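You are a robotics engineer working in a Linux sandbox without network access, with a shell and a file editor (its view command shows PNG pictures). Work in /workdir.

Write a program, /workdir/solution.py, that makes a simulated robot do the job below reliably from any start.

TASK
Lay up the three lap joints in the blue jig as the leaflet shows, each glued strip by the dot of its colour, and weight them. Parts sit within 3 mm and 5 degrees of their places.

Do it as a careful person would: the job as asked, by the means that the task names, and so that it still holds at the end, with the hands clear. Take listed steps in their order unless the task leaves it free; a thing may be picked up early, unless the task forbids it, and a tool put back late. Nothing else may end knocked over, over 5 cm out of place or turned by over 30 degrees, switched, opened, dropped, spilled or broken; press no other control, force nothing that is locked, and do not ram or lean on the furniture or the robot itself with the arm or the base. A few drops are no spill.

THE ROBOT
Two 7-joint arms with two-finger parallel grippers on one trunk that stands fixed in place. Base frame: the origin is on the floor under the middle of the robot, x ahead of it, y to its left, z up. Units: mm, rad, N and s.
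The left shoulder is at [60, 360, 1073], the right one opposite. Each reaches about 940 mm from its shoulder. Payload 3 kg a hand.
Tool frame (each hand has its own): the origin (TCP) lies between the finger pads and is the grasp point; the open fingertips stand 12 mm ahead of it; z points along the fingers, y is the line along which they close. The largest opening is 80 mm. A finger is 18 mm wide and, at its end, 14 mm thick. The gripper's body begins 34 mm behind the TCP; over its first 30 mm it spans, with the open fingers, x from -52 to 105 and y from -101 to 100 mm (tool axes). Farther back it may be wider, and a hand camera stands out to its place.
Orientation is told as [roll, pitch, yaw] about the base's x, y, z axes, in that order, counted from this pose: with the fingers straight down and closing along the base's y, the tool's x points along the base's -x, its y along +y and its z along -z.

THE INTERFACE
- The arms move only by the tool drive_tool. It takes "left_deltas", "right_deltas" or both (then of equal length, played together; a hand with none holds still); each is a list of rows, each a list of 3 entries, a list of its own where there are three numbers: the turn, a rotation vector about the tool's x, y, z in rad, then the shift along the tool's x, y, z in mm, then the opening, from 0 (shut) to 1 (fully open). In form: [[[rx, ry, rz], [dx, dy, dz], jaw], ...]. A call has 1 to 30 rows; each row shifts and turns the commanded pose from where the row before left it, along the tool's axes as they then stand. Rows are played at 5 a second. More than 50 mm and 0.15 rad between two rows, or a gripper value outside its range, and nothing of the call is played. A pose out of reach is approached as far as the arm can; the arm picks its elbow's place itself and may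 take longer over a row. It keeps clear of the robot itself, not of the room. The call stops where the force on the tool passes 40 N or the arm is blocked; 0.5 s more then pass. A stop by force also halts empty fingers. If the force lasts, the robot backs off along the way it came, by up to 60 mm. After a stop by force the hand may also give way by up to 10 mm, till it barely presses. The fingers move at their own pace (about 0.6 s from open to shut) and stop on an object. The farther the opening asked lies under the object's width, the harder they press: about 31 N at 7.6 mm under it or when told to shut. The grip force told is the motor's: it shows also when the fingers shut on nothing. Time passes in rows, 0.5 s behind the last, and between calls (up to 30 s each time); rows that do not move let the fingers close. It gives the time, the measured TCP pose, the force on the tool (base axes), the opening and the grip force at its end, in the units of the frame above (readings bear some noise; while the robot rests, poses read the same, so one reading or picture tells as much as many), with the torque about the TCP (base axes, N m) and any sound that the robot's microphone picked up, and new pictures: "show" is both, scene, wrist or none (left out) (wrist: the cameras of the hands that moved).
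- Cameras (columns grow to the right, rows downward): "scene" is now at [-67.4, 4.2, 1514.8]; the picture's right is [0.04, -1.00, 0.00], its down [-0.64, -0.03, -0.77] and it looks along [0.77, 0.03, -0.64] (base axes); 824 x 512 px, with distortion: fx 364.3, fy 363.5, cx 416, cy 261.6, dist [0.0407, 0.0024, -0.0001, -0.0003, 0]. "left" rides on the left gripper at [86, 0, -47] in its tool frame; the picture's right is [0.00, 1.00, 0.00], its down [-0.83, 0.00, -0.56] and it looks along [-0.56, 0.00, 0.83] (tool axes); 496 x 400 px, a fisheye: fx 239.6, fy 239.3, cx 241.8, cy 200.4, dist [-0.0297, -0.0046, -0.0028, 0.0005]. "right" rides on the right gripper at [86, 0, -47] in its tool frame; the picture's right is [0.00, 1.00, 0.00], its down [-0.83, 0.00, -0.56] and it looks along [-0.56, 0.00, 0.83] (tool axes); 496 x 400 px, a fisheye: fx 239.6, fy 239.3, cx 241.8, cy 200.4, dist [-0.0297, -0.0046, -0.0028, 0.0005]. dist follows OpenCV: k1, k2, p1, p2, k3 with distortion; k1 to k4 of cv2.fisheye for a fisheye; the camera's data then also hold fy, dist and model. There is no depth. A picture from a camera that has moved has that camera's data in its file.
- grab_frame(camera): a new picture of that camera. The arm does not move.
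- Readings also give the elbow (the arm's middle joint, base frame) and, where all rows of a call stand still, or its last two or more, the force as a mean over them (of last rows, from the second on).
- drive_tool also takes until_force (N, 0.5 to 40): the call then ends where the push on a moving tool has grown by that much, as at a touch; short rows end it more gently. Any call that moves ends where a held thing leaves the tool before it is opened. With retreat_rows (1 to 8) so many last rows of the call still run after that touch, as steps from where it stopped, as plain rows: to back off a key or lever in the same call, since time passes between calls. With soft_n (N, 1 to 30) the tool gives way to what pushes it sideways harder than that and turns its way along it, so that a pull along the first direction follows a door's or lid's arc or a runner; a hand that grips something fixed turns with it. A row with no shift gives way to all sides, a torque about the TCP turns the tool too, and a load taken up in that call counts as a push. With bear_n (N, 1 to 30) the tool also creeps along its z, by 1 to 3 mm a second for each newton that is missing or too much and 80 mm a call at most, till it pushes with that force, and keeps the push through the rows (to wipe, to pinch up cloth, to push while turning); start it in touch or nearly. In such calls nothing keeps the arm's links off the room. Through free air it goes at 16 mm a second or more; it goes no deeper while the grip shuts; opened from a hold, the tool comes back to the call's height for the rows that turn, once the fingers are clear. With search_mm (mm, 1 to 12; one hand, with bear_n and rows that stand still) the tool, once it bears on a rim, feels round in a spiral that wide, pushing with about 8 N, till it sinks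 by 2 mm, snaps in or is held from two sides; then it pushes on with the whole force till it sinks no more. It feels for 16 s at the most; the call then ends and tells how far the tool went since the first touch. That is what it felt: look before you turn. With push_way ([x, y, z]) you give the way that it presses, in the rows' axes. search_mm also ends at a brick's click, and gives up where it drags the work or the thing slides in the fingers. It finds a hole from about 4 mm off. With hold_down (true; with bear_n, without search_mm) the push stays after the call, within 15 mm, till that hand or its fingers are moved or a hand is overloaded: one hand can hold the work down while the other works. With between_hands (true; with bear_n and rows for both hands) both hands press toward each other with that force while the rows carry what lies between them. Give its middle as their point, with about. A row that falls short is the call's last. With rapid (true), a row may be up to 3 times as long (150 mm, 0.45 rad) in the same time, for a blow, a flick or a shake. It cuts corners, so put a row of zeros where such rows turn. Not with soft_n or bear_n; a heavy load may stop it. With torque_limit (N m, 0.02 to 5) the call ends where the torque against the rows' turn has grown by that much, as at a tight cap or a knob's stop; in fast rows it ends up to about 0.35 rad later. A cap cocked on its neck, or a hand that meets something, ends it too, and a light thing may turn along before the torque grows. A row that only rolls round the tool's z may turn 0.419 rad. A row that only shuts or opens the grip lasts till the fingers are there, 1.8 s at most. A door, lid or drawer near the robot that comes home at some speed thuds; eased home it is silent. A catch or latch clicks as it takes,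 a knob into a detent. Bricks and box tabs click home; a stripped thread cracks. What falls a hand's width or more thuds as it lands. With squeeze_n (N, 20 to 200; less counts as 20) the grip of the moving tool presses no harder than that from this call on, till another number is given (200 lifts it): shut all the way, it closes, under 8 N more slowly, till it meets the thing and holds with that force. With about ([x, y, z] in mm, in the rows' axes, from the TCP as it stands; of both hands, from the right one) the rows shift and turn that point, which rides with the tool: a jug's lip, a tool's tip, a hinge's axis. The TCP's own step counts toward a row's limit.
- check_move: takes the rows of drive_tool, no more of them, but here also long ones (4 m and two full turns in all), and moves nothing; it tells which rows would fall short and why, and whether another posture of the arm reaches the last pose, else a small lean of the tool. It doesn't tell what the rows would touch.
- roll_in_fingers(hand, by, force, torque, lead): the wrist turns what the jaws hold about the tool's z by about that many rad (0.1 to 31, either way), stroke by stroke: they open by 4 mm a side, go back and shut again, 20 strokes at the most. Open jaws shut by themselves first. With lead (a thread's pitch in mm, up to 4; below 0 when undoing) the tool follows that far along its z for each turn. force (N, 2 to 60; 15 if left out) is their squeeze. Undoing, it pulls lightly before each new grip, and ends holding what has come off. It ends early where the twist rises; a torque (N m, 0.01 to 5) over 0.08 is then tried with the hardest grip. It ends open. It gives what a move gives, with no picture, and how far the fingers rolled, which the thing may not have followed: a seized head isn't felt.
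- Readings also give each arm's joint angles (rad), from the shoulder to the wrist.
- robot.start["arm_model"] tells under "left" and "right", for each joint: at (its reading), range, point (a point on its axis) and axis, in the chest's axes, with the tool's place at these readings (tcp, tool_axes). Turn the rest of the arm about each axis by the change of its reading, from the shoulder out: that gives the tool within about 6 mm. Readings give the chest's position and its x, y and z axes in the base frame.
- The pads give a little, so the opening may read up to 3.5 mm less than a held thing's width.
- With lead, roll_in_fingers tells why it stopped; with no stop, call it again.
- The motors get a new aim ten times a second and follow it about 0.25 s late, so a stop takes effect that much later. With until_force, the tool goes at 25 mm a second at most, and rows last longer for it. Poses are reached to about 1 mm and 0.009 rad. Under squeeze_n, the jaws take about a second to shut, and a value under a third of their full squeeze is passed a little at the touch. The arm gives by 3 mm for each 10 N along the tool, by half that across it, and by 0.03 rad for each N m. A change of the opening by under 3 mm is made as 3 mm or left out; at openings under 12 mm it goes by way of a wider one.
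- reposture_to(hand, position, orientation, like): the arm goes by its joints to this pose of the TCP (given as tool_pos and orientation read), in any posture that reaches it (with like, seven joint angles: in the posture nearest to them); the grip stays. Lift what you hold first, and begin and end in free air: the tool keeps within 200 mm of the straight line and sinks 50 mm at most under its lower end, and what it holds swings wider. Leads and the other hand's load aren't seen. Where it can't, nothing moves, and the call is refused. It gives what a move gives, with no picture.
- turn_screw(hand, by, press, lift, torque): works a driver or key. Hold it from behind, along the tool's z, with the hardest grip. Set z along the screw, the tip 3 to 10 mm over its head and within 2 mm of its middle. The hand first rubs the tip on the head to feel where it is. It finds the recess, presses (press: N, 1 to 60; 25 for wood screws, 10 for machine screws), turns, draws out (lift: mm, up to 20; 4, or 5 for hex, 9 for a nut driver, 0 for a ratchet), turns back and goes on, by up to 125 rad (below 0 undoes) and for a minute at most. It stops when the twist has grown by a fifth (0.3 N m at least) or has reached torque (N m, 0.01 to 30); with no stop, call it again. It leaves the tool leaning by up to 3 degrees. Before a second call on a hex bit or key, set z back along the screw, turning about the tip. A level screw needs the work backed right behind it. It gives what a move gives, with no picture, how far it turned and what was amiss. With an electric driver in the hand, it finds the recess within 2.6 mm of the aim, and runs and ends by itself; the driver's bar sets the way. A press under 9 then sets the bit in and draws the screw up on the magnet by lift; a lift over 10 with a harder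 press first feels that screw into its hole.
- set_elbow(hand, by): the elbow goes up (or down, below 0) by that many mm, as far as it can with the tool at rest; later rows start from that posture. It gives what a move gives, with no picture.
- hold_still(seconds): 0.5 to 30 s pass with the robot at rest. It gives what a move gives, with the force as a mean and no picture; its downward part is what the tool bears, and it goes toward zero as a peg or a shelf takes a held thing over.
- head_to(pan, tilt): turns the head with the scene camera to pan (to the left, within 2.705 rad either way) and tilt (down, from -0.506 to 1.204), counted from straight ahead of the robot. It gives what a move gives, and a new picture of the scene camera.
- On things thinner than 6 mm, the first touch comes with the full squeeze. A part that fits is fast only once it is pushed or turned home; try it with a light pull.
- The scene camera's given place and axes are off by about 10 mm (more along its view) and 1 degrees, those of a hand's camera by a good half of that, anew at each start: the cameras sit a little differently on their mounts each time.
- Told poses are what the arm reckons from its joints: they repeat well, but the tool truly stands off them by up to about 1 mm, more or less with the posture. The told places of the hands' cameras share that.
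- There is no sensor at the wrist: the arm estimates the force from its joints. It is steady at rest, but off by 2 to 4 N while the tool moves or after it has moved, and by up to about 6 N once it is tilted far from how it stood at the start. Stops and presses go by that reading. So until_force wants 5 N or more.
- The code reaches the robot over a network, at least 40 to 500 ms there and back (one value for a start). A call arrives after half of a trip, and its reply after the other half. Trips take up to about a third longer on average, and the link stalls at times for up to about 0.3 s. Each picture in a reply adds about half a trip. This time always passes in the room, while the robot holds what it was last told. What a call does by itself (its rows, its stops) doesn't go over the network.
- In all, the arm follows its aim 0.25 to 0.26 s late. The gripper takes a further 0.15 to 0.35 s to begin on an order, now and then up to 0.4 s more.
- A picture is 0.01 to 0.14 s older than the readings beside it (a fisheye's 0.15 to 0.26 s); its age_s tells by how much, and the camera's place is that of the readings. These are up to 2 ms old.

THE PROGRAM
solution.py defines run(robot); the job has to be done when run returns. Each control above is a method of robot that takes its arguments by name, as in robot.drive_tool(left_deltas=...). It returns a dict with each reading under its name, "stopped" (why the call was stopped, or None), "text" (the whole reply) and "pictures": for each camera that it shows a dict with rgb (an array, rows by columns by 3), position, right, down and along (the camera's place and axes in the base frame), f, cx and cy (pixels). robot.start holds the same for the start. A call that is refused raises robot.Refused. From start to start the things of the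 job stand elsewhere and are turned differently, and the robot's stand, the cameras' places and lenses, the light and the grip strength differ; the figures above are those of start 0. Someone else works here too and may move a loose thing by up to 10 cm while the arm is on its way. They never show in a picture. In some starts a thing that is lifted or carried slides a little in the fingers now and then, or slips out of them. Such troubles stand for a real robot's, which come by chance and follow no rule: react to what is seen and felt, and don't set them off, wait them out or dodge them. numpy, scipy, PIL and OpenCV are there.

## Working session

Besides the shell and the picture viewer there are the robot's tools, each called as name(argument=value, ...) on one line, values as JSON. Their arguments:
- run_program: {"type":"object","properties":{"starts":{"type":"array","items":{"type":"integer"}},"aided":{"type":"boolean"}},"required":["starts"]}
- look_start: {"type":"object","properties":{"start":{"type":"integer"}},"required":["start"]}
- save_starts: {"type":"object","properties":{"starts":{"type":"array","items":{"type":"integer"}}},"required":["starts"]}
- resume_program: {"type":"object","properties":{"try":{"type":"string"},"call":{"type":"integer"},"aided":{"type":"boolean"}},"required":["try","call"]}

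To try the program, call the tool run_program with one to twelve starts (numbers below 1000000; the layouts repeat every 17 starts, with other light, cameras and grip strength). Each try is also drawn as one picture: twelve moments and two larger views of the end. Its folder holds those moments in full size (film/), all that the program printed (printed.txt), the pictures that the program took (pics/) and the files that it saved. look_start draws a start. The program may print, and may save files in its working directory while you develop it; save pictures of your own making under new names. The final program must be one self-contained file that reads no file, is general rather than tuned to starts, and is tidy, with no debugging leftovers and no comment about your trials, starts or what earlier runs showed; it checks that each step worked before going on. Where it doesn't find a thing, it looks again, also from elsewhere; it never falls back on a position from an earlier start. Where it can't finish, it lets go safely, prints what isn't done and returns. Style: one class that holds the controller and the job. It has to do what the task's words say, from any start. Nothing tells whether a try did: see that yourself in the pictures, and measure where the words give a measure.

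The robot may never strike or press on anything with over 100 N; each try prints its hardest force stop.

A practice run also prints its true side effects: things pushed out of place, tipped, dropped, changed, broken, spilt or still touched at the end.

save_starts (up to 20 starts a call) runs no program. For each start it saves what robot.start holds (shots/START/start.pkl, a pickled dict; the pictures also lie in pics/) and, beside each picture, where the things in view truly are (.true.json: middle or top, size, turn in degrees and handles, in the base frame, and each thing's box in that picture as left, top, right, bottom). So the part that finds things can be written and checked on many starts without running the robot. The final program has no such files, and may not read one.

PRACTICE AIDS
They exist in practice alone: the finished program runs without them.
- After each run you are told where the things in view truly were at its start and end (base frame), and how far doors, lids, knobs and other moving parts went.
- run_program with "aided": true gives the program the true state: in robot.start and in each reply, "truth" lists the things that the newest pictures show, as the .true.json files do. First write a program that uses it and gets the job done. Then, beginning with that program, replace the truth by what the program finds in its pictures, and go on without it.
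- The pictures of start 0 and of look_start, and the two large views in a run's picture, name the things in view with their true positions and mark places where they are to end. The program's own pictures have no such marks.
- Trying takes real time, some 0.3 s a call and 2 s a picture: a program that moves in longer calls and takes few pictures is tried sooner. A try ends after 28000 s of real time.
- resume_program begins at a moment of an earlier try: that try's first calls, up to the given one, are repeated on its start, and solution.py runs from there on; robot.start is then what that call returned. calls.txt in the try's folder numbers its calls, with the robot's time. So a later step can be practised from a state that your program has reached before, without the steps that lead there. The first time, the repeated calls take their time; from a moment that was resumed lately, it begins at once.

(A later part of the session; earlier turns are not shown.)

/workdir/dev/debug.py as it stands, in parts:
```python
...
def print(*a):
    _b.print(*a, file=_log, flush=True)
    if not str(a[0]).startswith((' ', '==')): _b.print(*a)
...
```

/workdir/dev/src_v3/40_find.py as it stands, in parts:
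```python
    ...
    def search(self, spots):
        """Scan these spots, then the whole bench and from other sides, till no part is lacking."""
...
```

```bash
cd /workdir; grep -n -B14 -A40 '!!slid' runs/028_start129/log.txt | cut -c1-210 | head -150
```

```text
167-   t215.8 r [782.80 -285.20 930.40 | -3.0 -4.9 54.1] miss [-1.3  0.6 -0.2  0.6  1.1 -2.8] F [0.1, -0.1, 0.4] w 32.4 sp 98 q [ 0.17  0.64 -0.1   1.53  0.11  0.88 -0.91]  
168-    v34 fit disc [785.04 -284.58 847.48 | -0.0 0.0 -0.0] d [0.30 -0.14 -0.30 | -0.0 0.0 0.0] sup 1.00 [1. 1.]
169-   t220.2 r [784.10 -285.40 875.70 | -3.1 -5.0 54.5] miss [-1.  -0.6  0.1 -1.4  0.1 -4.5] F [0.4, 0.3, 1.6] w 32.4 sp 99 q [ 0.16  0.73 -0.08  1.53  0.12  0.78 -0.92]  
170-    v35 fit disc [785.08 -284.30 847.79 | -0.0 0.0 -0.0] d [-0.96 -0.72 0.31 | -0.0 0.0 0.0] sup 1.00 [1. 1.]
171-   t222.9 r [783.80 -284.30 864.70 | -3.1 -5.0 54.5] miss [-1.3 -0.5  0.1 -1.4  0.1 -4.5] F [0.7, -0.1, 1.8] w 32.4 sp 99 q [ 0.16  0.75 -0.08  1.53  0.12  0.77 -0.92]  
172-   t225.0 r [784.90 -283.70 854.40 | -3.1 -5.0 54.5] miss [-1.2  0.1  0.8 -1.4  0.1 -4.5] F [0.2, 0.4, 1.9] w 32.4 sp 98 q [ 0.16  0.77 -0.07  1.53  0.12  0.75 -0.92]  
173-   t226.4 r [784.80 -283.80 853.50 | -3.1 -5.0 54.5] miss [-1.3  0.  -0.1 -1.4  0.1 -4.5] F [0.8, -0.1, 1.5] w 22.8 sp 98 q [ 0.16  0.77 -0.07  1.53  0.12  0.75 -0.92]  
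174-  taken
175-   t228.1 r [784.80 -284.00 875.20 | -3.0 -5.0 54.5] miss [-1.3 -0.2  0.3  0.6  0.1 -4.5] F [0.0, 0.2, 0.5] w 22.8 sp 98 q [ 0.18  0.73 -0.1   1.53  0.13  0.79 -0.93]  
176-   t232.4 r [808.20 -32.30 886.80 | -2.9 -5.1 89.6] miss [-0.5 -0.7  0.8  1.6 -1.9 -6.3] F [-0.1, -0.6, 1.1] w 22.8 sp 7 q [ 0.37  1.15  0.07  0.75 -0.    1.17 -1.16]  
177-      truth spacer disc [808.0, -33.0, 881.0] -34.0 2 [879.0, 883.0]
178-    v36 fit disc [808.02 -32.27 881.83 | 0.1 -0.1 89.4] d [0.26 0.47 0.85 | 0.0 0.1 0.0] sup 0.82 [0.8 0.8]
179-    v36 fit disc [808.02 -32.27 881.83 | 0.1 -0.1 89.4] d [0.26 0.47 0.85 | 0.0 0.1 0.0] sup 0.82 [0.8 0.8]
180-    v36 fit disc [807.64 -36.69 900.43 | 0.6 13.2 88.6] d [0.70 -0.20 -0.19 | 0.6 -0.3 -0.0] sup 1.00 [1. 1.]
181:   !!slid v36 [-4.10 0.83 19.47 | 0.5 13.5 -0.7]
182-    v36 fit close jig [759.66 49.67 853.32 | -0.0 -0.1 -90.1] d [-0.03 0.22 -0.95 | -0.0 -0.1 0.2] sup 0.76 27
183-   !!unworkable
184-   !!set aside
185-   t234.9 r [808.20 -32.30 886.70 | -2.9 -5.2 89.6] miss [-0.5 -0.7  0.   1.6 -3.9 -6.3] F [0.2, -0.2, 0.5] w 22.8 sp 7 q [ 0.37  1.14  0.07  0.75 -0.    1.17 -1.16]  
186-   t235.9 r [807.10 -33.10 887.20 | -2.9 -5.2 89.6] miss [-1.1 -0.8  0.5  0.   0.   0. ] F [0.7, 0.2, 0.3] w 22.8 sp 9 q [ 0.37  1.13  0.07  0.78 -0.    1.16 -1.17]  
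187-      truth spacer disc [807.0, -34.0, 882.0] -34.0 2 [880.0, 884.0]
188-    v37 fit disc [806.54 -37.47 900.98 | 0.6 13.3 88.6] d [0.00 -0.01 -0.36 | 0.0 0.0 -0.0] sup 1.00 [1. 1.]
189-    v37 fit disc [806.54 -37.47 900.98 | 0.6 13.3 88.6] d [0.00 -0.01 -0.36 | 0.0 0.0 -0.0] sup 1.00 [1. 1.]
190-   t238.3 r [807.10 -33.00 887.60 | -2.9 -5.2 89.6] miss [-1.1 -0.7  0.9  0.   0.   0. ] F [0.7, 0.4, 0.4] w 22.8 sp 9 q [ 0.37  1.13  0.07  0.78 -0.    1.16 -1.17]  
191-   t242.1 r [788.30 -279.10 901.80 | -3.7 -18.6 55.5] miss [-1.4 -0.6  0.7  4.5 -2.7  0.8] F [0.9, 0.8, 1.7] w 22.8 sp 124 q [ 0.05  0.65  0.05  1.66  0.32  0.61 -1.12]  
192-   t245.4 r [790.80 -278.00 854.00 | -4.1 -18.4 55.2] miss [0. 0. 0. 0. 0. 0.] F [0.4, -0.1, 3.2] w 22.8 sp 121 q [ 0.04  0.74  0.06  1.64  0.32  0.53 -1.13] NOT THERE stopped in row 6 (right hand): the for
193-   t247.2 r [790.30 -278.00 854.00 | -4.1 -18.4 55.2] miss [0. 0. 0. 0. 0. 0.] F [0.0, 0.3, 2.7] w 22.8 sp 121 q [ 0.04  0.74  0.06  1.64  0.32  0.53 -1.13] NOT THERE stopped in row 5 (right hand): the forc
194-   t248.6 r [790.00 -277.90 854.50 | -4.1 -18.5 55.2] miss [-0.3  0.1  0.5  1.  -2.   0. ] F [1.9, 0.7, 3.1] w 32.4 sp 121 q [ 0.04  0.73  0.06  1.64  0.32  0.53 -1.13]  
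195-   t251.0 r [790.10 -278.70 894.00 | -4.1 -18.4 55.2] miss [-0.2 -0.7  0.   1.   0.   0. ] F [0.2, 1.0, 0.3] w 32.7 sp 123 q [ 0.04  0.66  0.05  1.65  0.3   0.58 -1.1 ]  
196-   t252.2 r [790.10 -278.30 932.00 | -4.1 -18.4 55.2] miss [-0.2 -0.3 -0.6  1.   0.   0. ] F [1.5, 0.7, 0.4] w 32.7 sp 122 q [ 0.05  0.6   0.04  1.65  0.29  0.65 -1.08]  
197-   t256.8 r [768.70 -279.70 999.10 | 0.2 5.8 0.0] miss [-1.  -1.2 -1.   4.   1.   0. ] F [-0.8, -0.6, 1.0] w 79.8 sp 58 q [ 0.28  0.67 -0.24  1.28  0.17  1.32  0.03]  
198-   t260.3 r [702.60 -305.50 979.40 | -0.3 -17.3 17.6] miss [-1.2 -0.4 -0.7 -5.  -2.   7. ] F [1.7, 1.0, 1.0] w 79.8 sp 213 q [ 0.26  0.28 -0.18  2.05  0.22  0.53 -0.39]  
199-   t264.2 r [783.40 -288.00 959.60 | -0.2 -0.0 57.4] miss [-0.9 -1.1 -0.5 -4.   0.   2. ] F [-1.4, -1.3, 1.2] w 79.8 sp 74 q [ 0.17  0.67 -0.09  1.39  0.06  1.09 -0.93]  
200-  detect [ 789.74 -278.5 ] v40 7.7s lacking []
201-      disc None False [796.85 -267.73 840.18 | 0.0 0.0 -1.0] sup 0.96 True
202-  TAKE right cost 56.5 grip [-2.27 0.00 11.08 | 0.0 10.0 0.0] spins 198 306 part [796.85 -267.73 840.57 | 0.0 -0.0 -1.0]
203-   t278.0 r [783.20 -287.70 959.30 | -0.2 -0.1 57.3] miss [-1.1 -0.8 -0.8 -4.  -2.   0. ] F [-1.1, -0.7, 1.1] w 79.8 sp 75 q [ 0.17  0.67 -0.09  1.39  0.06  1.09 -0.93]  
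204-   t283.9 r [798.30 -266.70 929.30 | 0.4 10.0 -162.6] miss [-0.7  0.4 -0.2  7.  -0.5  7.3] F [0.1, 0.5, 2.4] w 33.4 sp 96 q [-0.15  0.7   0.34  1.51 -0.26  0.81 -3.18]  
205-    v41 fit disc [797.37 -267.38 840.37 | 0.0 -0.0 -1.0] d [-0.48 0.35 -0.20 | 0.0 -0.0 0.0] sup 1.00 [1. 1.]
206-   t288.2 r [799.60 -267.50 873.00 | -0.1 10.2 -162.9] miss [-0.4 -0.4 -0.5  6.7  3.5  2.3] F [0.8, 0.8, 0.9] w 33.4 sp 97 q [-0.12  0.78  0.3   1.51 -0.26  0.71 -3.18]  
207-   t290.8 r [799.70 -266.20 861.80 | -0.1 10.2 -162.9] miss [-0.3 -0.1 -0.7  6.7  3.5  2.3] F [0.3, 0.9, 1.4] w 33.4 sp 96 q [-0.12  0.8   0.29  1.51 -0.27  0.69 -3.18]  
208-   t293.3 r [799.60 -267.20 851.60 | 0.0 10.2 -163.0] miss [-0.4 -0.1  3.1  8.7  3.5  0.3] F [-2.2, 0.6, 6.3] w 33.4 sp 96 q [-0.12  0.82  0.29  1.51 -0.27  0.68 -3.17]  
209-   t294.6 r [799.80 -268.10 851.90 | 0.0 10.3 -163.2] miss [0. 0. 0. 0. 0. 0.] F [0.2, 0.2, 2.4] w 22.8 sp 96 q [-0.12  0.81  0.29  1.51 -0.27  0.68 -3.17] NOT THERE stopped in row 1 (right hand): the force
210-  taken
211-   t296.4 r [800.10 -268.30 876.00 | 0.0 10.2 -163.2] miss [ 0.3 -0.2 -0.3  0.  -2.   1. ] F [0.8, 0.2, -0.4] w 22.5 sp 96 q [-0.13  0.78  0.3   1.51 -0.27  0.71 -3.17]  
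212-   t300.5 r [811.30 -31.50 891.00 | -0.1 10.2 -143.9] miss [-0.  -1.1  0.4 -2.   3.5  3.7] F [-0.2, -0.7, 1.2] w 22.5 sp 22 q [ 0.2   1.07  0.39  0.95 -0.35  1.   -3.24]  
213-      truth spacer disc [809.0, -31.0, 879.0] -61.0 1 [877.0, 880.0]
214-    v43 fit disc [808.67 -31.64 879.50 | -0.1 0.2 -143.8] d [-0.05 -0.22 -0.18 | -0.0 -0.0 -0.0] sup 1.00 [1. 1.]
215-    v43 fit disc [808.67 -31.64 879.50 | -0.1 0.2 -143.8] d [-0.05 -0.22 -0.18 | -0.0 -0.0 -0.0] sup 1.00 [1. 1.]
216-    v43 fit close jig [759.65 49.73 853.26 | -0.1 0.0 -90.1] d [-0.06 -0.01 -0.06 | -0.1 0.0 0.0] sup 0.82 26
217-   t303.0 r [811.60 -31.00 882.30 | -0.1 10.2 -143.9] miss [-0.7 -0.6  0.7 -2.   3.5  3.7] F [0.8, 1.0, 2.4] w 22.5 sp 21 q [ 0.2   1.09  0.39  0.94 -0.35  0.99 -3.24]  
218-      truth spacer disc [811.0, -32.0, 870.0] -61.0 1 [868.0, 872.0]
219-    v44 fit disc [809.96 -32.00 870.53 | -0.1 0.2 -143.8] d [-0.15 -0.20 -0.35 | 0.0 -0.0 -0.0] sup 0.96 [1.  0.9]
220-    v44 fit disc [809.92 -31.96 870.49 | -0.1 0.2 -143.8] d [-0.08 -0.03 -0.20 | 0.0 -0.0 -0.0] sup 0.96 [1.  0.9]
221-    v44 fit close jig [759.60 49.81 853.03 | -0.0 -0.0 -90.1] d [-0.08 -0.05 -0.23 | -0.0 -0.0 0.0] sup 0.81 25
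--
420-   t525.1 r [707.30 -252.30 930.40 | -0.2 -9.7 -69.7] miss [-1.3  1.5  0.9 -3.   5.5 -2.6] F [0.3, 0.5, 1.2] w 35.0 sp 153 q [ 0.07  0.47  0.14  1.79 -0.3   0.88  1.61]  
421-    v81 fit bar [708.55 -254.05 856.08 | -0.0 -0.1 110.6] d [-0.44 0.15 0.01 | -0.0 -0.1 0.1] sup 0.85 [1.  1.  1.  0.7 0.7 0.7 0.8 0.9]
422-   t529.3 r [708.30 -252.50 878.20 | -0.1 -9.8 -69.5] miss [-1.3  2.3  1.7 -2.   3.5  1.4] F [-0.6, 0.3, 1.7] w 35.0 sp 156 q [ 0.09  0.56  0.12  1.8  -0.33  0.78  1.64]  
423-    v82 fit bar [708.89 -254.54 855.37 | 0.0 0.0 110.5] d [-0.59 -0.15 -0.71 | 0.0 0.0 -0.0] sup 0.84 [0.9 1.  0.6 0.9 0.7 0.9 0.8 1. ]
424-   t532.0 r [708.20 -254.50 866.20 | -0.1 -9.8 -69.5] miss [-1.4  1.3  1.7 -2.   3.5  1.4] F [0.0, -0.6, 1.8] w 35.0 sp 156 q [ 0.09  0.58  0.11  1.81 -0.34  0.76  1.64]  
425-   t534.1 r [708.30 -252.70 854.70 | -0.1 -9.8 -69.5] miss [-1.3  2.1  1.2 -2.   3.5  1.4] F [1.3, -0.5, 1.6] w 35.0 sp 155 q [ 0.1   0.6   0.1   1.8  -0.34  0.74  1.65]  
426-   t535.6 r [708.30 -252.80 854.90 | -0.1 -9.8 -69.5] miss [-1.3  2.   1.4 -2.   3.5  1.4] F [1.4, -0.4, 2.0] w 25.8 sp 156 q [ 0.09  0.6   0.11  1.8  -0.34  0.74  1.65]  
427-  taken
428-   t537.6 r [708.30 -253.10 884.70 | -0.1 -9.8 -69.5] miss [-1.3  1.7  1.1 -2.   3.5  1.4] F [-0.1, -0.5, 0.2] w 25.8 sp 156 q [ 0.09  0.55  0.11  1.81 -0.32  0.79  1.63]  
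429-   t542.3 r [758.00 50.90 921.70 | -0.1 -9.9 -0.3] miss [-0.5  0.9  0.4 -2.   1.5  0.3] F [0.1, 1.0, 1.4] w 25.8 sp 26 q [ 0.35  1.    0.37  0.99 -0.46  1.07  0.73]  
430-      truth guide bar [760.0, 51.0, 915.0] 0.0 0 [909.0, 920.0]
431-    v83 fit bar [759.26 51.19 922.77 | -0.3 0.2 -0.0] d [-0.58 0.50 -0.20 | -0.2 0.2 0.4] sup 0.32 [0.3 0.2 0.2 0.7 0.  0.4 0.1 0.6]
432-    v83 fit bar [759.26 51.19 922.77 | -0.3 0.2 -0.0] d [-0.58 0.50 -0.20 | -0.2 0.2 0.4] sup 0.32 [0.3 0.2 0.2 0.7 0.  0.4 0.1 0.6]
433-    v83 fit bar [759.62 50.79 919.14 | -2.6 0.0 -0.8] d [0.08 0.10 0.28 | -2.5 -0.1 -0.4] sup 0.67 [1.  0.4 0.8 0.7 0.6 0.7 0.6 0.6]
434:   !!slid v83 [-0.21 0.10 -3.84 | -2.5 -0.1 -0.4]
435-    v83 fit close jig [759.50 49.80 853.26 | 0.0 -0.1 -90.1] d [0.15 -0.82 -1.24 | 0.0 -0.1 0.2] sup 0.88 12
436-   t545.5 r [757.30 50.60 913.10 | 2.2 -10.0 -0.4] miss [-1.2  1.6  0.8 -5.6 -0.5 -1.7] F [0.6, 0.0, 1.2] w 25.8 sp 31 q [ 0.32  0.99  0.38  1.04 -0.44  1.01  0.73]  
437-      truth guide bar [759.0, 51.0, 906.0] 0.0 2 [900.0, 912.0]
438-    v84 fit bar [759.39 50.64 910.06 | -0.5 0.1 -0.3] d [0.47 -0.26 -0.28 | -0.2 0.1 0.2] sup 0.76 [1.  0.7 0.9 0.7 0.8 0.6 0.6 0.8]
439-    v84 fit bar [759.39 50.64 910.06 | -0.5 0.1 -0.3] d [0.47 -0.26 -0.28 | -0.2 0.1 0.2] sup 0.76 [1.  0.7 0.9 0.7 0.8 0.6 0.6 0.8]
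440-    v84 fit bar [759.41 50.86 910.02 | -1.6 0.2 -0.2] d [0.32 -0.08 0.66 | -1.2 0.2 0.3] sup 0.78 [1.  0.8 0.8 0.9 0.8 0.6 0.7 0.7]
441-    v84 fit close jig [759.77 49.58 853.18 | 0.1 -0.0 -90.1] d [0.22 0.28 -0.09 | 0.1 -0.0 0.0] sup 0.94 14
442-      misfit 1.30 [-0.39 1.05 20.89 | -0.5 0.1 -0.2]
443-   t548.6 r [758.20 49.10 912.30 | 3.0 -9.9 -0.5] miss [-0.3  1.1 -0.  -0.4  1.5 -3.7] F [0.2, -0.2, 0.6] w 25.8 sp 32 q [ 0.31  0.99  0.39  1.06 -0.43  0.99  0.72]  
444-      truth guide bar [760.0, 50.0, 905.0] 0.0 3 [899.0, 912.0]
445-    v85 fit bar [760.12 49.45 909.58 | -0.1 0.2 -0.1] d [0.30 0.01 -0.16 | -0.5 0.2 0.3] sup 0.78 [1.  0.8 0.9 0.7 0.9 0.6 0.7 0.6]
446-    v85 fit bar [760.13 49.48 909.55 | -0.2 0.2 -0.1] d [-0.16 0.30 0.09 | -0.4 0.1 0.1] sup 0.78 [1.  0.8 0.9 0.7 0.9 0.6 0.7 0.6]
447-    v85 fit bar [760.14 49.60 909.63 | -1.3 0.3 -0.1] d [0.32 0.16 -0.12 | -1.7 0.2 0.3] sup 0.80 [1.  0.8 0.9 0.9 0.8 0.6 0.7 0.6]
448-    v85 fit close jig [759.65 49.49 853.28 | 0.1 -0.0 -90.1] d [0.09 -0.12 0.10 | 0.1 -0.0 -0.0] sup 0.95 12
449-      misfit 0.45 [0.47 -0.04 20.31 | -0.1 0.2 -0.0]
450-   t554.6 r [757.90 49.40 892.40 | 3.0 -10.3 -0.5] miss [-0.6  1.4  2.6 -0.4 -5.5 -3.7] F [0.6, 0.5, 5.8] w 25.8 sp 34 q [ 0.31  1.01  0.38  1.07 -0.44  0.95  0.73]  
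451-      truth guide bar [760.0, 50.0, 885.0] 0.0 3 [880.0, 891.0]
452-    v86 fit bar [759.71 49.84 889.72 | 0.1 -0.0 -0.0] d [0.27 0.30 -0.04 | -0.4 0.2 0.4] sup 0.70 [0.9 0.7 0.6 0.7 0.6 0.7 0.7 0.6]
453-    v86 fit bar [759.70 49.87 889.70 | -0.3 -0.0 -0.0] d [-0.03 0.32 0.11 | -0.3 0.1 0.1] sup 0.70 [0.9 0.7 0.6 0.7 0.6 0.6 0.7 0.6]
454-    v86 fit bar [772.07 48.20 912.71 | -0.8 1.6 -0.5] d [0.41 -0.17 0.52 | -1.2 -0.4 -0.2] sup 0.54 [0.2 0.3 0.6 0.6 0.4 0.6 0.8 0.9]
455-      sunk True 0.4 0.5
456-   t558.8 r [757.70 49.30 892.30 | 3.0 -10.1 -0.5] miss [-0.8  1.3  2.5  0.6 -1.5 -3.7] F [0.7, 1.0, 2.6] w 35.6 sp 34 q [ 0.31  1.01  0.38  1.07 -0.44  0.96  0.73]  
457-   t560.9 r [757.20 48.70 929.70 | 3.0 -10.1 -0.5] miss [-1.3  0.7 -0.1  0.6 -1.5 -3.7] F [1.4, -0.4, 0.4] w 35.6 sp 33 q [ 0.31  0.96  0.39  1.06 -0.42  1.01  0.72]  
458-    v87 fit close jig [759.69 49.65 853.13 | 0.0 -0.0 -90.0] d [-0.16 0.03 -0.15 | 0.0 -0.0 0.1] sup 0.64 28
459-    v87 fit bar [760.23 49.86 888.82 | -0.2 -0.0 -0.1] d [0.54 0.22 -0.31 | -0.2 -0.0 -0.1] sup 0.71 [0.8 0.9 0.9 0.4 0.8 0.7 0.5 0.6]
460-      lies 0.8
461-== LAY weight on the green joint
462-  TAKE right cost 10.4 grip [-1.03 0.00 -11.65 | 0.0 -20.0 0.0] spins 72 120 part [807.56 -158.80 905.29 | 0.0 0.0 -2.4]
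463-   t565.3 r [757.50 48.90 931.80 | 3.0 -10.1 -0.5] miss [-1.   0.9  0.6  0.6 -1.5 -3.7] F [1.3, 0.4, 0.3] w 35.6 sp 33 q [ 0.31  0.95  0.39  1.06 -0.42  1.02  0.72]  
464-   t568.8 r [805.90 -158.40 938.90 | -0.2 -20.2 69.6] miss [-1.3  1.4  0.3 -4.  -3.9 -1.2] F [1.0, 0.4, 1.2] w 38.6 sp 72 q [-0.34  0.93  0.79  1.36 -0.39  0.87 -0.84]  
465-    v88 fit weight [807.43 -157.24 905.16 | -0.1 -0.0 -2.4] d [-0.20 1.56 -0.13 | -0.1 -0.0 -0.0] sup 0.87 [0.6 1.  1. ]
466-   t571.8 r [806.80 -158.50 915.90 | -0.2 -20.1 69.4] miss [-1.4  0.3  0.3 -3.  -1.9 -4.2] F [0.7, -0.1, 2.7] w 38.6 sp 72 q [-0.33  0.95  0.77  1.36 -0.4   0.84 -0.83]  
467-    v89 fit weight [807.48 -157.03 905.41 | -0.2 0.0 -2.4] d [-0.95 0.22 0.25 | -0.2 0.0 -0.1] sup 0.80 [0.9 1.  1.  0.3]
468-   t574.4 r [806.60 -157.10 905.30 | -0.2 -20.1 69.4] miss [-1.6  0.7  0.7 -3.  -1.9 -4.2] F [0.6, 0.1, 1.5] w 38.6 sp 72 q [-0.32  0.97  0.76  1.36 -0.41  0.82 -0.83]  
469-   t576.6 r [807.70 -157.80 893.00 | -0.2 -20.1 69.4] miss [-1.5  1.   0.4 -3.  -1.9 -4.2] F [0.1, 0.9, 2.4] w 38.6 sp 71 q [-0.31  0.99  0.75  1.35 -0.41  0.81 -0.84]  
470-   t578.0 r [807.80 -157.80 892.90 | -0.2 -20.1 69.4] miss [-1.4  1.   0.3 -3.  -1.9 -4.2] F [0.2, 0.8, 2.5] w 28.8 sp 71 q [-0.31  0.99  0.75  1.35 -0.41  0.81 -0.84]  
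471-  taken
472-   t580.9 r [807.50 -158.20 948.60 | -0.2 -20.1 69.4] miss [-1.7  0.6 -1.  -3.  -1.9 -4.2] F [1.0, -2.1, -1.6] w 28.8 sp 69 q [-0.33  0.91  0.78  1.34 -0.37  0.89 -0.84]  
473-   t584.4 r [808.60 48.80 962.10 | -0.1 -20.0 30.0] miss [-0.5 -0.5 -0.5 -2.   0.1  1. ] F [0.6, 0.8, 0.5] w 28.8 sp 18 q [ 0.26  1.05  0.47  0.9  -0.47  0.93  0.14]  
474-      truth plunger weight [808.0, 50.0, 942.0] -108.0 0 [909.0, 975.0]
```

```bash
cd /workdir; python - <<'E'
import glob,re
for f in sorted(glob.glob('runs/0[12]*/log.txt')):
    L=open(f).read().split('\n')
    for i,l in enumerate(L):
        if l.startswith('  TAKE ') and 'grip' in l:
            g=[float(x) for x in re.search(r'grip \[(.*?)\]',l).group(1).replace('|','').split()]
            import numpy as np
            p=np.radians(g[4]); depth=-(g[2]-12*np.cos(p)-9*abs(np.sin(p)))
            if depth<4.5:
                j=i+1
                while j<len(L) and not L[j].startswith(('  taken','  TAKE FAILED')): j+=1
                T=[x for x in L[i:j] if x.startswith('   t')]
                def s(x):
                    m=re.search(r'miss \[(.*?)\] F (\[.*?\]) w (\S+)',x); z=re.search(r'\[(.*?)\|',x).group(1).split()[2]
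                    return 'z%s m%s F%s w%s%s'%(z,m.group(1).split()[2],m.group(2),m.group(3),' STOP' if 'NOT THERE' in x else '')
                print(f[5:-8],'d%.1f'%depth,' | '.join(s(x) for x in T[-3:]),L[j].strip() if j<len(L) else '')
E
```

```text
013_start43 d1.8 z851.40 m-1.4 F[-1.9, 1.5, 2.7] w33.6 | z851.40 m-1.4 F[-1.9, 0.6, 1.9] w23.7 | z891.30 m-1.5 F[-1.5, 1.1, -1.1] w23.7 taken
013_start47 d2.3 z850.70 m-0.4 F[0.3, -0.3, 0.8] w32.8 | z850.80 m-0.3 F[0.9, -0.6, -0.3] w22.5 | z890.50 m-0.6 F[1.2, 1.1, -1.7] w22.5 taken
013_start47 d1.8 z871.20 m0.1 F[-0.5, -0.5, -0.2] w34.4 | z859.70 m-0.4 F[-0.9, 0.7, 1.2] w34.4 | z858.40 m0. F[-0.6, 0.2, 1.4] w34.4 STOP TAKE FAILED
013_start47 d1.8 z871.30 m0.2 F[-1.0, -0.2, 0.5] w33.7 | z859.90 m-0.2 F[0.5, -0.2, -0.2] w33.7 | z858.40 m0. F[0.2, -0.4, -0.3] w33.7 STOP TAKE FAILED
013_start47 d1.8 z871.70 m-0.4 F[-0.1, 0.7, 1.8] w33.5 | z860.10 m-1. F[-0.1, 0.3, 1.2] w33.5 | z858.50 m0. F[-0.5, 0.2, 0.7] w33.5 STOP TAKE FAILED
013_start47 d1.8 z871.60 m-0.5 F[-0.1, 0.1, 0.2] w34.0 | z861.20 m0.1 F[0.1, -0.2, 1.4] w34.0 | z858.40 m0. F[-0.1, 0.2, 2.0] w34.0 STOP TAKE FAILED
013_start47 d1.8 z872.00 m-0.1 F[-0.2, -1.1, 1.4] w33.9 | z859.80 m-1.3 F[-0.3, 0.4, 0.2] w33.9 | z858.30 m0. F[-0.1, 0.7, 0.0] w33.9 STOP TAKE FAILED
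013_start47 d1.8 z871.60 m-0.5 F[-0.6, 0.3, -0.3] w33.7 | z860.80 m-0.3 F[-0.2, 0.5, -0.1] w33.7 | z858.60 m0. F[0.7, 0.5, -0.1] w33.7 STOP TAKE FAILED
014_start12 d2.9 z859.70 m0.8 F[2.4, -0.6, 0.8] w34.2 | z859.60 m0.7 F[2.4, -0.4, 0.9] w23.5 | z899.40 m0.5 F[1.9, -1.0, -2.1] w23.5 taken
014_start12 d1.8 z854.90 m0.5 F[1.6, 0.1, 1.2] w34.2 | z854.90 m0.5 F[1.4, 0.3, 1.3] w24.1 | z894.90 m0.5 F[1.2, -0.3, -0.2] w24.1 taken
014_start13 d2.3 z860.00 m-1.6 F[0.3, 1.3, 1.9] w33.4 | z860.20 m-1.4 F[1.0, 1.1, 3.0] w22.0 | z899.90 m-1.7 F[-0.6, 1.5, 1.0] w22.0 taken
014_start13 d2.3 z859.90 m-0.7 F[0.4, 2.9, 0.2] w32.7 | z859.90 m-0.7 F[1.3, 2.9, 0.8] w22.4 | z899.80 m-0.8 F[-1.3, 1.8, 2.2] w22.4 taken
014_start13 d2.9 z859.80 m-3.2 F[-1.9, 0.0, 1.1] w33.4 | z859.90 m-3.1 F[-1.8, -0.2, 1.2] w23.9 | z900.80 m-2.2 F[-1.0, -0.6, 0.1] w23.9 taken
014_start13 d1.8 z855.20 m-3.7 F[-1.3, 0.3, 0.1] w34.2 | z855.50 m-3.4 F[-0.8, -0.2, 0.9] w23.9 | z895.90 m-3. F[-0.6, 0.1, -0.1] w23.9 taken
014_start2 d2.3 z868.10 m6. F[-0.6, 5.6, 11.2] w2.4 | z868.40 m6.3 F[3.4, 0.9, -1.2] w33.3 | z899.90 m-2.2 F[1.7, 0.4, -1.1] w33.3 TAKE FAILED
014_start2 d2.3 z856.20 m-1.4 F[2.1, -0.9, 1.9] w33.0 | z856.00 m-1.6 F[3.3, -0.8, 2.1] w22.2 | z895.70 m-1.9 F[0.5, -0.2, -1.6] w22.2 taken
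015_start6 d2.5 z855.20 m0.9 F[-0.4, -1.3, 3.0] w0.0 | z856.10 m1.8 F[-1.5, -3.0, 6.1] w33.7 | z893.40 m-0.9 F[-0.2, 0.9, -0.4] w34.0 TAKE FAILED
015_start7 d1.8 z852.20 m3.8 F[-1.2, -0.2, 6.5] w34.8 | z852.20 m3.8 F[-0.9, 0.2, 6.5] w23.7 | z888.50 m0.1 F[0.4, 0.3, -1.9] w23.7 taken
015_start7 d2.3 z929.90 m-0.2 F[1.5, 0.9, -0.2] w32.6 | z875.10 m0. F[1.2, 1.1, 0.8] w32.6 TAKE FAILED
015_start7 d2.3 z959.40 m-0.3 F[0.8, 0.0, 0.1] w79.9 | z929.50 m-0. F[1.7, 1.0, 0.0] w33.3 TAKE FAILED
015_start7 d2.3 z959.40 m-0.3 F[1.0, -0.1, -0.6] w79.9 | z930.40 m-0.1 F[0.6, -0.4, 0.2] w33.7 TAKE FAILED
015_start7 d2.3 z959.50 m-0.2 F[1.3, -1.0, 0.0] w79.5 | z928.50 m-1. F[0.6, 0.7, 1.1] w32.9 TAKE FAILED
015_start7 d2.3 z959.30 m-0.4 F[1.2, -0.3, -0.6] w79.9 | z929.40 m-0.4 F[1.7, 0.6, 0.4] w32.6 TAKE FAILED
015_start7 d2.3 z958.90 m-0.8 F[0.2, 0.4, -1.1] w79.9 | z929.10 m-0.6 F[0.9, -0.1, 0.1] w33.3 TAKE FAILED
015_start7 d2.3 z854.30 m0.2 F[1.0, -0.1, 0.2] w33.3 | z854.20 m0.1 F[1.0, -0.2, 0.1] w21.8 | z893.60 m-0.5 F[1.6, 1.0, -1.5] w21.8 taken
016_start0 d3.8 z867.00 m-1.4 F[0.6, 0.6, 0.7] w32.9 | z856.80 m-0.6 F[0.2, 1.2, 0.2] w32.9 | z856.90 m-0.5 F[0.2, 1.1, 0.3] w22.4 taken
016_start0 d2.3 z853.30 m0.6 F[-0.1, 0.2, 0.0] w32.9 | z842.80 m4.1 F[-2.3, 0.3, 6.1] w33.2 | z842.70 m4. F[-1.4, 1.0, 6.7] w22.8 taken
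016_start0 d2.9 z858.80 m-0.6 F[0.0, -0.6, 1.7] w33.9 | z846.00 m0.6 F[-0.9, 1.1, 3.7] w33.9 | z845.60 m0.2 F[-2.0, 0.3, 3.6] w23.8 taken
016_start0 d1.8 z871.10 m0.3 F[0.3, -0.1, 2.1] w33.9 | z859.70 m-0.1 F[1.2, -0.4, 2.2] w33.9 | z859.80 m-0. F[1.2, -0.2, 2.3] w23.8 taken
016_start6 d1.8 z876.80 m-0.3 F[1.1, -1.3, 0.0] w34.6 | z866.00 m-0.1 F[1.4, -1.4, 1.6] w34.6 | z866.00 m-0.1 F[1.5, -1.3, 1.7] w23.8 taken
016_start6 d1.8 z850.70 m0. F[0.3, -0.1, 1.9] w34.4 STOP | z851.70 m0. F[1.2, -0.7, -0.4] w34.6 | z851.70 m0. F[1.2, -1.0, -0.1] w23.8 taken
016_start6 d2.3 z868.00 m-1.5 F[-1.5, -0.6, 0.6] w32.8 | z856.70 m-1.8 F[-1.1, 0.3, 1.1] w32.8 | z856.90 m-1.6 F[-1.2, 0.6, 1.5] w22.3 taken
016_start6 d2.3 z868.00 m-0.7 F[-0.4, -0.1, -0.2] w32.9 | z857.70 m0. F[-0.1, 1.5, 0.7] w32.9 | z857.70 m0. F[-0.1, 1.4, 0.8] w22.7 taken
016_start6 d2.3 z860.20 m-0.3 F[-1.8, -0.2, 1.3] w32.9 | z849.70 m2.2 F[-1.8, 0.1, 5.6] w32.8 | z850.00 m2.5 F[-0.3, 0.0, 5.6] w22.9 taken
018_start10 d2.3 z854.20 m-1.4 F[1.2, -0.7, 1.1] w33.5 | z842.30 m0. F[0.2, -0.1, 2.7] w33.5 STOP | z842.30 m0. F[0.3, -0.6, 1.8] w22.3 taken
018_start10 d2.3 z854.50 m-2.8 F[0.6, 0.7, 0.7] w33.5 | z842.90 m0. F[-1.0, 0.8, 1.6] w33.3 STOP | z842.90 m0. F[0.2, 0.8, 1.5] w22.3 taken
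018_start10 d2.3 z864.70 m0.1 F[-1.0, 0.8, 1.0] w33.6 | z853.10 m3.5 F[-3.4, -0.4, 6.6] w33.5 | z853.20 m3.6 F[-2.1, -0.1, 6.8] w22.5 taken
018_start10 d1.8 z861.90 m1.3 F[-0.2, -1.7, 3.0] w34.2 | z851.20 m0. F[0.4, -1.5, 2.7] w34.2 STOP | z851.40 m0.2 F[0.7, -1.6, 2.7] w23.9 taken
018_start3 d3.4 z865.60 m0.5 F[-1.5, -0.5, 1.0] w34.0 | z855.30 m0. F[-1.1, -0.8, 1.3] w34.0 STOP | z855.60 m0.3 F[-0.4, -0.7, 1.7] w24.1 taken
018_start3 d2.3 z861.70 m-3.4 F[-1.5, -2.0, 2.0] w32.6 | z851.40 m0. F[-0.4, -1.6, 1.4] w32.6 STOP | z851.50 m0.1 F[0.1, -0.7, 1.3] w22.9 taken
018_start3 d3.8 z851.50 m-0.8 F[-0.5, 0.4, 0.8] w32.9 | z842.70 m0. F[-0.1, 0.2, 1.6] w32.9 STOP | z842.70 m0. F[-0.2, 0.4, 1.1] w22.9 taken
018_start3 d2.3 z861.40 m-2.8 F[-1.4, 0.4, 0.5] w33.3 | z850.90 m0. F[-1.8, -0.1, 0.9] w33.3 STOP | z851.10 m0.2 F[-1.3, -0.1, 0.7] w22.9 taken
018_start8 d3.4 z867.40 m-2. F[-0.9, -0.5, -1.7] w34.0 | z856.10 m0. F[-1.1, 0.3, -1.2] w34.0 STOP | z856.20 m0.1 F[-0.1, -1.2, -0.9] w24.3 taken
018_start8 d2.3 z863.20 m-0.1 F[1.3, -0.2, -0.8] w32.4 | z851.90 m3.6 F[-0.8, 1.1, 4.9] w32.4 | z852.00 m3.7 F[-0.2, 0.2, 5.2] w22.4 taken
018_start8 d2.3 z854.00 m-0.1 F[0.3, 0.3, -0.7] w33.2 | z842.70 m0. F[1.0, -0.4, 0.2] w33.2 STOP | z842.90 m0.2 F[0.5, -0.3, 1.7] w22.4 taken
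018_start8 d2.3 z862.30 m0.5 F[0.1, 0.3, -1.1] w32.4 | z850.50 m0. F[0.7, 0.3, -0.6] w32.4 STOP | z850.60 m0.1 F[1.0, 0.4, -0.1] w22.4 taken
018_start9 d2.3 z867.40 m-0.7 F[-1.4, -2.3, 0.9] w33.2 | z856.40 m0. F[1.7, -0.9, -0.5] w33.2 STOP | z856.40 m0. F[1.5, -0.9, -0.4] w22.3 taken
019_start105 d1.8 z859.80 m0.4 F[-0.6, 0.2, 1.3] w33.6 | z850.30 m0. F[-0.3, 0.4, 0.7] w33.6 STOP | z850.30 m0. F[-0.2, 0.3, 0.6] w23.7 taken
020_start1 d1.8 z861.50 m0. F[0.3, -0.4, 0.5] w34.2 | z850.30 m0. F[0.4, 0.3, 1.6] w34.2 STOP | z850.30 m0. F[0.5, 0.0, 1.4] w23.9 taken
020_start2 d2.5 z871.60 m0.5 F[1.4, 0.4, 0.1] w34.1 | z859.40 m4.3 F[0.0, -2.6, 4.6] w33.9 | z859.70 m4.6 F[1.6, -2.3, 6.4] w23.7 taken
020_start2 d3.4 z861.60 m-0.3 F[1.0, -0.2, 1.3] w34.4 | z850.50 m0. F[0.3, -1.6, 1.5] w34.4 STOP | z850.60 m0.1 F[0.1, -1.4, 2.0] w24.0 taken
020_start2 d3.4 z870.70 m1.2 F[2.5, -1.6, -1.6] w33.3 | z856.70 m2.2 F[2.2, 0.9, 1.7] w33.3 | z856.40 m1.9 F[1.5, 0.4, 2.6] w23.8 taken
020_start2 d1.8 z873.20 m0.6 F[2.6, 0.9, 0.3] w33.8 | z861.50 m0.9 F[1.5, 0.8, 0.7] w33.8 | z860.00 m0. F[1.5, 1.0, 0.3] w33.8 STOP TAKE FAILED
020_start2 d1.8 z872.80 m0.2 F[1.2, 0.1, 0.6] w33.8 | z860.80 m0.2 F[0.5, 0.0, 0.7] w33.8 | z860.20 m0. F[1.4, 0.3, 1.0] w33.8 STOP TAKE FAILED
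020_start2 d1.8 z871.30 m-0.3 F[0.6, 0.2, 1.7] w34.2 | z861.90 m0.3 F[1.8, 0.4, 1.1] w34.2 | z860.30 m0. F[1.7, 0.3, 1.3] w34.2 STOP TAKE FAILED
020_start2 d1.8 z872.60 m0. F[0.9, -1.0, -0.8] w33.4 | z860.60 m0. F[2.6, 0.7, 1.1] w33.4 | z860.20 m0. F[0.8, 1.3, 0.3] w33.4 STOP TAKE FAILED
020_start2 d1.8 z872.70 m0.1 F[1.0, 0.2, 0.9] w33.4 | z860.70 m0.1 F[1.6, -0.1, 1.2] w33.4 | z860.30 m0. F[2.1, 1.3, 1.2] w33.4 STOP TAKE FAILED
020_start2 d1.8 z873.30 m-0.3 F[1.5, 0.3, -1.0] w34.1 | z861.70 m0.1 F[2.7, -0.3, 0.1] w34.1 | z860.50 m0. F[3.1, -1.4, -0.7] w34.1 STOP TAKE FAILED
020_start2 d1.8 z872.40 m-0.2 F[1.3, -0.4, -0.6] w34.2 | z861.50 m-0.1 F[0.2, 0.5, 0.8] w34.2 | z860.30 m0. F[-0.3, 0.7, 1.5] w34.2 STOP TAKE FAILED
020_start2 d1.8 z864.60 m-0.7 F[0.8, 1.3, 1.4] w34.4 | z853.60 m2.3 F[-0.4, 0.3, 5.8] w34.2 | z853.60 m2.3 F[0.9, -1.2, 4.0] w24.0 taken
020_start3 d3.4 z855.90 m0.1 F[0.3, 2.1, 0.2] w0.0 | z857.90 m2.1 F[0.3, 2.1, 2.9] w33.7 | z895.90 m0.1 F[-0.2, 0.3, -0.3] w34.0 TAKE FAILED
020_start3 d1.8 z859.40 m-0.1 F[-0.7, 0.4, 0.7] w33.7 | z850.00 m0. F[0.0, 0.5, 1.6] w33.7 STOP | z850.00 m0. F[-0.2, 0.5, 1.7] w24.1 taken
020_start4 d1.8 z862.00 m1. F[-0.2, -0.9, -1.3] w34.3 | z851.30 m0. F[-0.2, -0.8, -0.7] w34.3 STOP | z851.30 m0. F[-0.2, -1.2, -0.9] w23.8 taken
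025_start11 d1.8 z862.80 m-0.4 F[-1.1, -0.5, 0.2] w34.6 | z852.40 m0. F[-1.2, -0.7, 1.0] w34.6 STOP | z852.40 m0. F[-1.2, -0.6, 0.5] w23.5 taken
025_start11 d1.8 z861.00 m-2.3 F[-1.2, -0.9, 0.5] w34.3 | z850.60 m0. F[-1.7, -0.7, 0.6] w34.3 STOP | z851.00 m0.4 F[-1.1, -0.9, 1.0] w23.8 taken
025_start11 d1.8 z927.80 m-1.1 F[-1.2, 0.0, -0.1] w34.1 TAKE FAILED
025_start11 d1.8 z860.80 m0.5 F[-1.0, -0.2, 0.8] w34.1 | z850.50 m0. F[-0.2, 0.0, 0.2] w34.1 STOP | z850.70 m0.2 F[-0.6, -0.3, 0.9] w24.0 taken
025_start11 d1.8 z861.50 m-3.8 F[-1.7, 0.0, 0.8] w34.3 | z850.60 m0. F[-2.2, 0.0, 1.8] w34.3 STOP | z850.60 m0. F[-2.2, 0.3, 1.6] w24.0 taken
025_start12 d1.8 z861.70 m0.5 F[0.7, 0.3, 1.3] w34.4 | z851.50 m0. F[0.6, 0.3, 1.2] w34.4 STOP | z851.50 m0. F[1.0, 0.1, 1.0] w24.4 taken
025_start12 d1.8 z873.40 m-1.5 F[2.2, -0.8, 0.7] w33.9 | z861.30 m-1.6 F[1.2, -0.3, 0.5] w33.9 | z858.10 m0. F[1.2, -0.9, 1.7] w33.9 STOP TAKE FAILED
025_start12 d1.8 z871.50 m-0.4 F[0.5, 0.4, 1.3] w33.9 | z860.90 m0. F[0.9, -0.5, 1.2] w33.9 | z858.20 m0. F[0.9, 0.4, 0.7] w33.9 STOP TAKE FAILED
025_start12 d1.8 z871.90 m0. F[0.8, -0.2, 0.7] w34.4 | z862.00 m0.1 F[1.2, 0.9, 0.0] w34.4 | z858.10 m0. F[1.0, -0.3, 0.6] w34.4 STOP TAKE FAILED
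025_start12 d1.8 z862.60 m-3.3 F[1.5, 0.9, 1.7] w34.2 | z853.20 m0. F[1.7, 0.1, 1.5] w34.4 STOP | z853.30 m0.1 F[2.0, -0.6, 1.2] w23.8 taken
025_start13 d1.8 z867.00 m-0.1 F[-0.5, 0.4, 0.9] w33.8 | z856.40 m0. F[-1.4, 0.2, 0.5] w33.8 STOP | z856.70 m0.3 F[-1.0, 0.1, 0.9] w23.9 taken
025_start13 d1.8 z860.50 m-1.2 F[-0.8, 0.7, 1.4] w33.4 | z850.20 m0. F[-1.0, 1.3, 1.2] w33.4 STOP | z850.20 m0. F[-0.5, 1.4, 0.7] w23.9 taken
025_start5 d1.8 z860.80 m-1.6 F[0.2, -1.7, 0.4] w33.8 | z850.30 m1.9 F[2.2, -1.5, 4.1] w33.5 | z850.40 m2. F[1.0, -1.3, 4.9] w24.5 taken
025_start5 d2.9 z854.60 m0.2 F[0.1, 0.8, 2.2] w0.0 | z855.50 m1.1 F[-0.1, 0.2, 4.1] w34.1 | z894.40 m0. F[-0.6, -0.4, 1.0] w34.1 TAKE FAILED
025_start5 d1.8 z863.00 m-0.2 F[0.5, 0.0, 1.3] w33.8 | z851.00 m0. F[0.5, -1.1, 2.3] w33.8 STOP | z851.40 m0.4 F[0.9, -0.5, 2.7] w23.9 taken
025_start7 d1.8 z861.90 m-1.6 F[1.0, 0.7, 0.0] w33.7 | z850.50 m0. F[0.5, 0.7, 0.7] w33.7 STOP | z850.50 m0. F[0.9, 0.7, 0.1] w24.1 taken
025_start7 d1.8 z870.00 m0.8 F[1.0, 0.9, -0.8] w33.7 | z853.70 m-0.5 F[0.4, 0.6, -0.7] w33.7 | z854.00 m-0.2 F[0.5, 0.5, -0.6] w24.1 taken
025_start7 d1.8 z869.10 m0.5 F[1.5, 1.5, -1.0] w34.0 | z855.30 m0.7 F[1.3, 1.6, 0.3] w34.0 | z855.20 m0.6 F[1.3, 1.5, 0.4] w23.7 taken
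026_start14 d1.8 z861.40 m-1.9 F[-0.8, 0.9, -0.2] w34.3 | z850.20 m0. F[1.5, -0.3, -0.2] w34.3 STOP | z850.40 m0.2 F[0.8, 0.7, 0.9] w23.9 taken
026_start14 d2.3 z861.80 m-0.5 F[-1.3, -1.1, -0.2] w33.3 | z850.20 m0. F[-1.9, -0.7, 0.0] w33.3 STOP | z850.50 m0.3 F[-1.6, -1.1, 0.6] w22.9 taken
026_start15 d2.3 z853.20 m-0.8 F[-1.5, 0.4, 1.0] w32.5 | z842.80 m0. F[-1.0, 0.8, 1.0] w32.5 STOP | z842.80 m0. F[-0.9, 0.9, 1.0] w22.5 taken
026_start15 d2.9 z852.10 m-0.5 F[-1.5, 1.0, 0.7] w2.5 | z852.60 m0. F[-0.9, -0.2, 1.6] w32.5 | z892.50 m-0.1 F[-1.3, 0.5, 0.8] w32.5 TAKE FAILED
026_start15 d2.3 z959.60 m-0.2 F[-1.2, -0.4, -1.1] w80.0 | z930.60 m0.1 F[0.0, -1.4, -2.0] w33.5 TAKE FAILED
026_start15 d3.8 z958.80 m-1. F[-1.3, -0.8, 1.0] w79.5 | z937.60 m0.2 F[-1.1, 1.7, 1.8] w33.2 TAKE FAILED
026_start15 d2.9 z959.00 m-0.8 F[-1.4, -1.2, 0.9] w80.0 | z932.70 m0.4 F[-1.9, -1.0, -2.1] w33.5 TAKE FAILED
026_start15 d2.3 z958.50 m-1.3 F[-0.4, -0.7, 0.1] w80.0 | z929.40 m-0.8 F[-2.5, 0.3, -1.7] w33.0 TAKE FAILED
026_start16 d3.4 z866.20 m-0.2 F[-0.6, -0.6, 0.7] w34.4 | z856.20 m0. F[-1.2, 0.2, 0.4] w34.4 STOP | z856.10 m-0.1 F[-1.5, 0.4, -0.3] w23.6 taken
026_start16 d2.3 z862.70 m-0.7 F[-0.7, 1.4, 0.5] w32.9 | z851.50 m3.1 F[-1.2, 1.3, 4.9] w32.9 | z851.60 m3.2 F[-0.3, 0.5, 4.7] w22.6 taken
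026_start16 d2.3 z860.80 m-0.9 F[-0.1, 1.4, 0.7] w32.5 | z850.10 m0. F[0.9, 0.2, 0.6] w32.5 STOP | z850.40 m0.3 F[0.5, 1.0, 1.0] w22.6 taken
026_start16 d1.8 z860.90 m1.2 F[-0.6, 0.0, -1.2] w34.2 | z850.40 m0. F[-1.6, 0.9, -0.9] w34.2 STOP | z850.40 m0. F[-0.6, -0.2, -0.4] w23.8 taken
026_start2 d2.3 z863.70 m-0.2 F[1.2, -0.2, 0.9] w33.0 | z854.70 m0. F[0.5, 1.7, 1.9] w33.0 STOP | z854.70 m0. F[2.2, 0.8, 0.1] w21.8 taken
026_start2 d3.4 z859.80 m-0.3 F[1.5, -0.3, -0.1] w34.2 | z848.20 m0. F[0.8, 0.9, 1.8] w34.4 STOP | z848.50 m0.3 F[1.3, 1.8, 2.2] w23.7 taken
028_start129 d2.3 z861.80 m-0.7 F[0.3, 0.9, 1.4] w33.4 | z851.60 m3.1 F[-2.2, 0.6, 6.3] w33.4 | z851.90 m0. F[0.2, 0.2, 2.4] w22.8 STOP taken
```

```bash
cd /workdir; cp -r src dev/src_v6; grep -n "9, 0, 12\|fingertips(" src/*.py; sed -n 86,168p src/50_plan.py
```

```text
src/50_plan.py:88:    def fingertips(tool):
src/50_plan.py:102:        tips = self.fingertips(tool)
src/60_job.py:38:        shallow = apply(plan.grip, [(9, 0, 12), (-9, 0, 12)])[:, 2].min() > -4.5
src/60_job.py:60:        self.failed_grasps.append(self.fingertips(plan.press))
src/60_job.py:282:            self.failed_grasps.append(self.fingertips(plan.part.pose @ pose(yaw=plan.take_spin) @ plan.grip))

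    @staticmethod
    def fingertips(tool):
        return apply(tool, [(0, 20, 12), (0, -20, 12)])

    def pose_cost(self, hand, tool, cloud, grounds):
        """How awkward it is to work at this pose; infinite if the hand cannot."""
        spare, twist = self.reach(hand, tool)
        if abs(twist) > TWIST_RANGE - 0.02 or spare < LEAST_SPARE or tool[2, 2] > -0.25:
            return np.inf
        if self.clearance(grounds[0], apply(tool, cloud[::23])) < 0:
            return np.inf
        points = apply(tool, cloud)
        spare, room = min(spare, self.reach(hand, raised(tool, 45))[0]), self.clearance(grounds[0], points)
        if spare < LEAST_SPARE or room < 0:
            return np.inf
        tips = self.fingertips(tool)
        failures = sum(max(1 - min(np.abs(tips - old).max(), np.abs(tips[::-1] - old).max()) / 40, 0)
                       for old in self.failed_grasps)
        camera_out = max(tool[0, 0], 0)
        return (0.3 * max(25 - spare, 0) + 20 * max(abs(twist) - TWIST_RANGE + 0.2, 0) + 0.3 * abs(twist)
                + 4 * camera_out + 3 * (room < 1.5) + 12 * failures
                + sum(2 * (self.clearance(wider, points) < 0) for wider in grounds[1:]))

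    @staticmethod
    def list_grips(kind):
        """Ways to hold a part, the plainest first: each a cost and the tool's pose in the part's frame."""
        shape, grips = SHAPES[kind], []
        sides = (0, np.pi) if kind == "strip" else (0,)
        offsets = {"strip": range(-46, 47, 4), "bar": (0, -25, 25, -50, 50, -70, 70, -90, 90),
                   "disc": (0,), "weight": (0, -3, 3, -5, 5, -7, 7)}[kind]
        pitches = range(-110, 111, 5) if kind == "weight" else range(-50, 51, 5)
        rolls = (0,) if kind == "weight" else {s * r for s in (1, -1) for r in (0, 3, 5, 7, 12, 18, 25, 33, 42)}
        pad = np.array(list(itertools.product(np.linspace(-9, 9, 37), [0], np.linspace(-6, 12, 37))))
        for side, offset, pitch, roll, depth in itertools.product(sides, offsets, pitches, rolls, shape.depths):
            p, r = np.radians(pitch), np.radians(roll)
            lean = pose(z=12 * np.cos(p) + 9 * abs(np.sin(p)) - shape.b * abs(np.sin(r)) - depth, pitch=p) @ DOWN
            # The hand is shifted so that the middle of what its pads cover lies at the offset.
            x, _, z = apply(lean, pad).T
            covered = (z < 0) & (z > -shape.height)
            grip = pose(offset, roll=r, yaw=side) @ pose(-x[covered].mean() if covered.any() else 0) @ lean
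            cost = (0.25 * abs(pitch) + 0.3 * max(-10 - pitch, 0) + 0.8 * max(pitch - 35, 0) + 0.4 * abs(roll)
                    + DEPTH_COSTS[shape.depths.index(depth)] + {"bar": 0.1, "weight": 2}.get(kind, 0) * abs(offset))
            if kind == "strip":
                # A strip is best held near its hole, and with the camera over that end.
                cost += 0.08 * abs(offset - 14) + 0.5 * max(abs(offset) - 30, 0) + 2.5 * (side == 0)
                cost += 12 * (offset - 9 < GLUE_X)
            if depth < shape.height + 2 < 10:
                # At the very tips, only pads that lie square get a hold.
                cost += 0.8 * (abs(pitch) + abs(roll))
            grips.append((cost, grip))
        return sorted(grips, key=lambda entry: entry[0])

    @staticmethod
    def upright(kind, grip):
        """The grip, turned with the part about its length till the fingers close level, as for setting it aside."""
        lean = np.arctan(grip[2, 1] / grip[1, 1])
        return pose(z=SHAPES[kind].b * abs(np.sin(lean)), roll=-lean) @ grip

    def best_spot(self, hand, kind, frames, grip, cloud, grounds):
        """The cheapest of these poses and of their turns under which the part looks the same: cost, pose, turn."""
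        spins = {"strip": [0], "bar": [0, np.pi]}.get(kind, np.radians(np.arange(0, 360, 6)))
        return min(((self.pose_cost(hand, frame @ pose(yaw=spin) @ grip, cloud, grounds), frame, spin)
                    for frame in frames for spin in spins), key=lambda spot: spot[0], default=(np.inf, None, 0))

    def free_stands(self, kind, without=None):
        """The poses in which such a part could be set on a stand that nothing else lies on."""
        heights, shape = self.ground(1, without), SHAPES[kind]
        top = self.surface(np.array([-shape.a, -shape.b, 0]), np.array([shape.a, shape.b, 0]), 4)
        stands = [stand.pose @ pose(yaw=turn) for stand in self.stands for turn in (0, np.pi)[:1 + (kind == "strip")]
                  if stand.kind == kind and self.clearance(heights, apply(stand.pose, top)) > 1.6]
        return stands + self.free_beds(without) * (kind == "weight")

    def free_beds(self, without):
        """The poses in which a weight could lie in the open on a board, with its top toward the nearer arm."""
        heights, body, beds = self.ground(6, without), self.body("weight"), []
        for frame, a, b in self.boards:
            for x, y, z in apply(frame, [(u * (a - 30), v * (b - 30), SHAPES["weight"].a + 0.1)
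                                         for u, v in itertools.product(np.linspace(-1, 1, 7), repeat=2)]):
                dx, dy = min((shoulder[:2] - (x, y) for shoulder in SHOULDER.values()), key=np.linalg.norm)
                beds.append(pose(x, y, z, pitch=np.pi / 2, yaw=np.arctan2(dy, dx)) @ pose(z=HEAD_HEIGHT / 2))
        return [bed for bed in beds if self.clearance(heights, apply(bed, body)) > 0]
```

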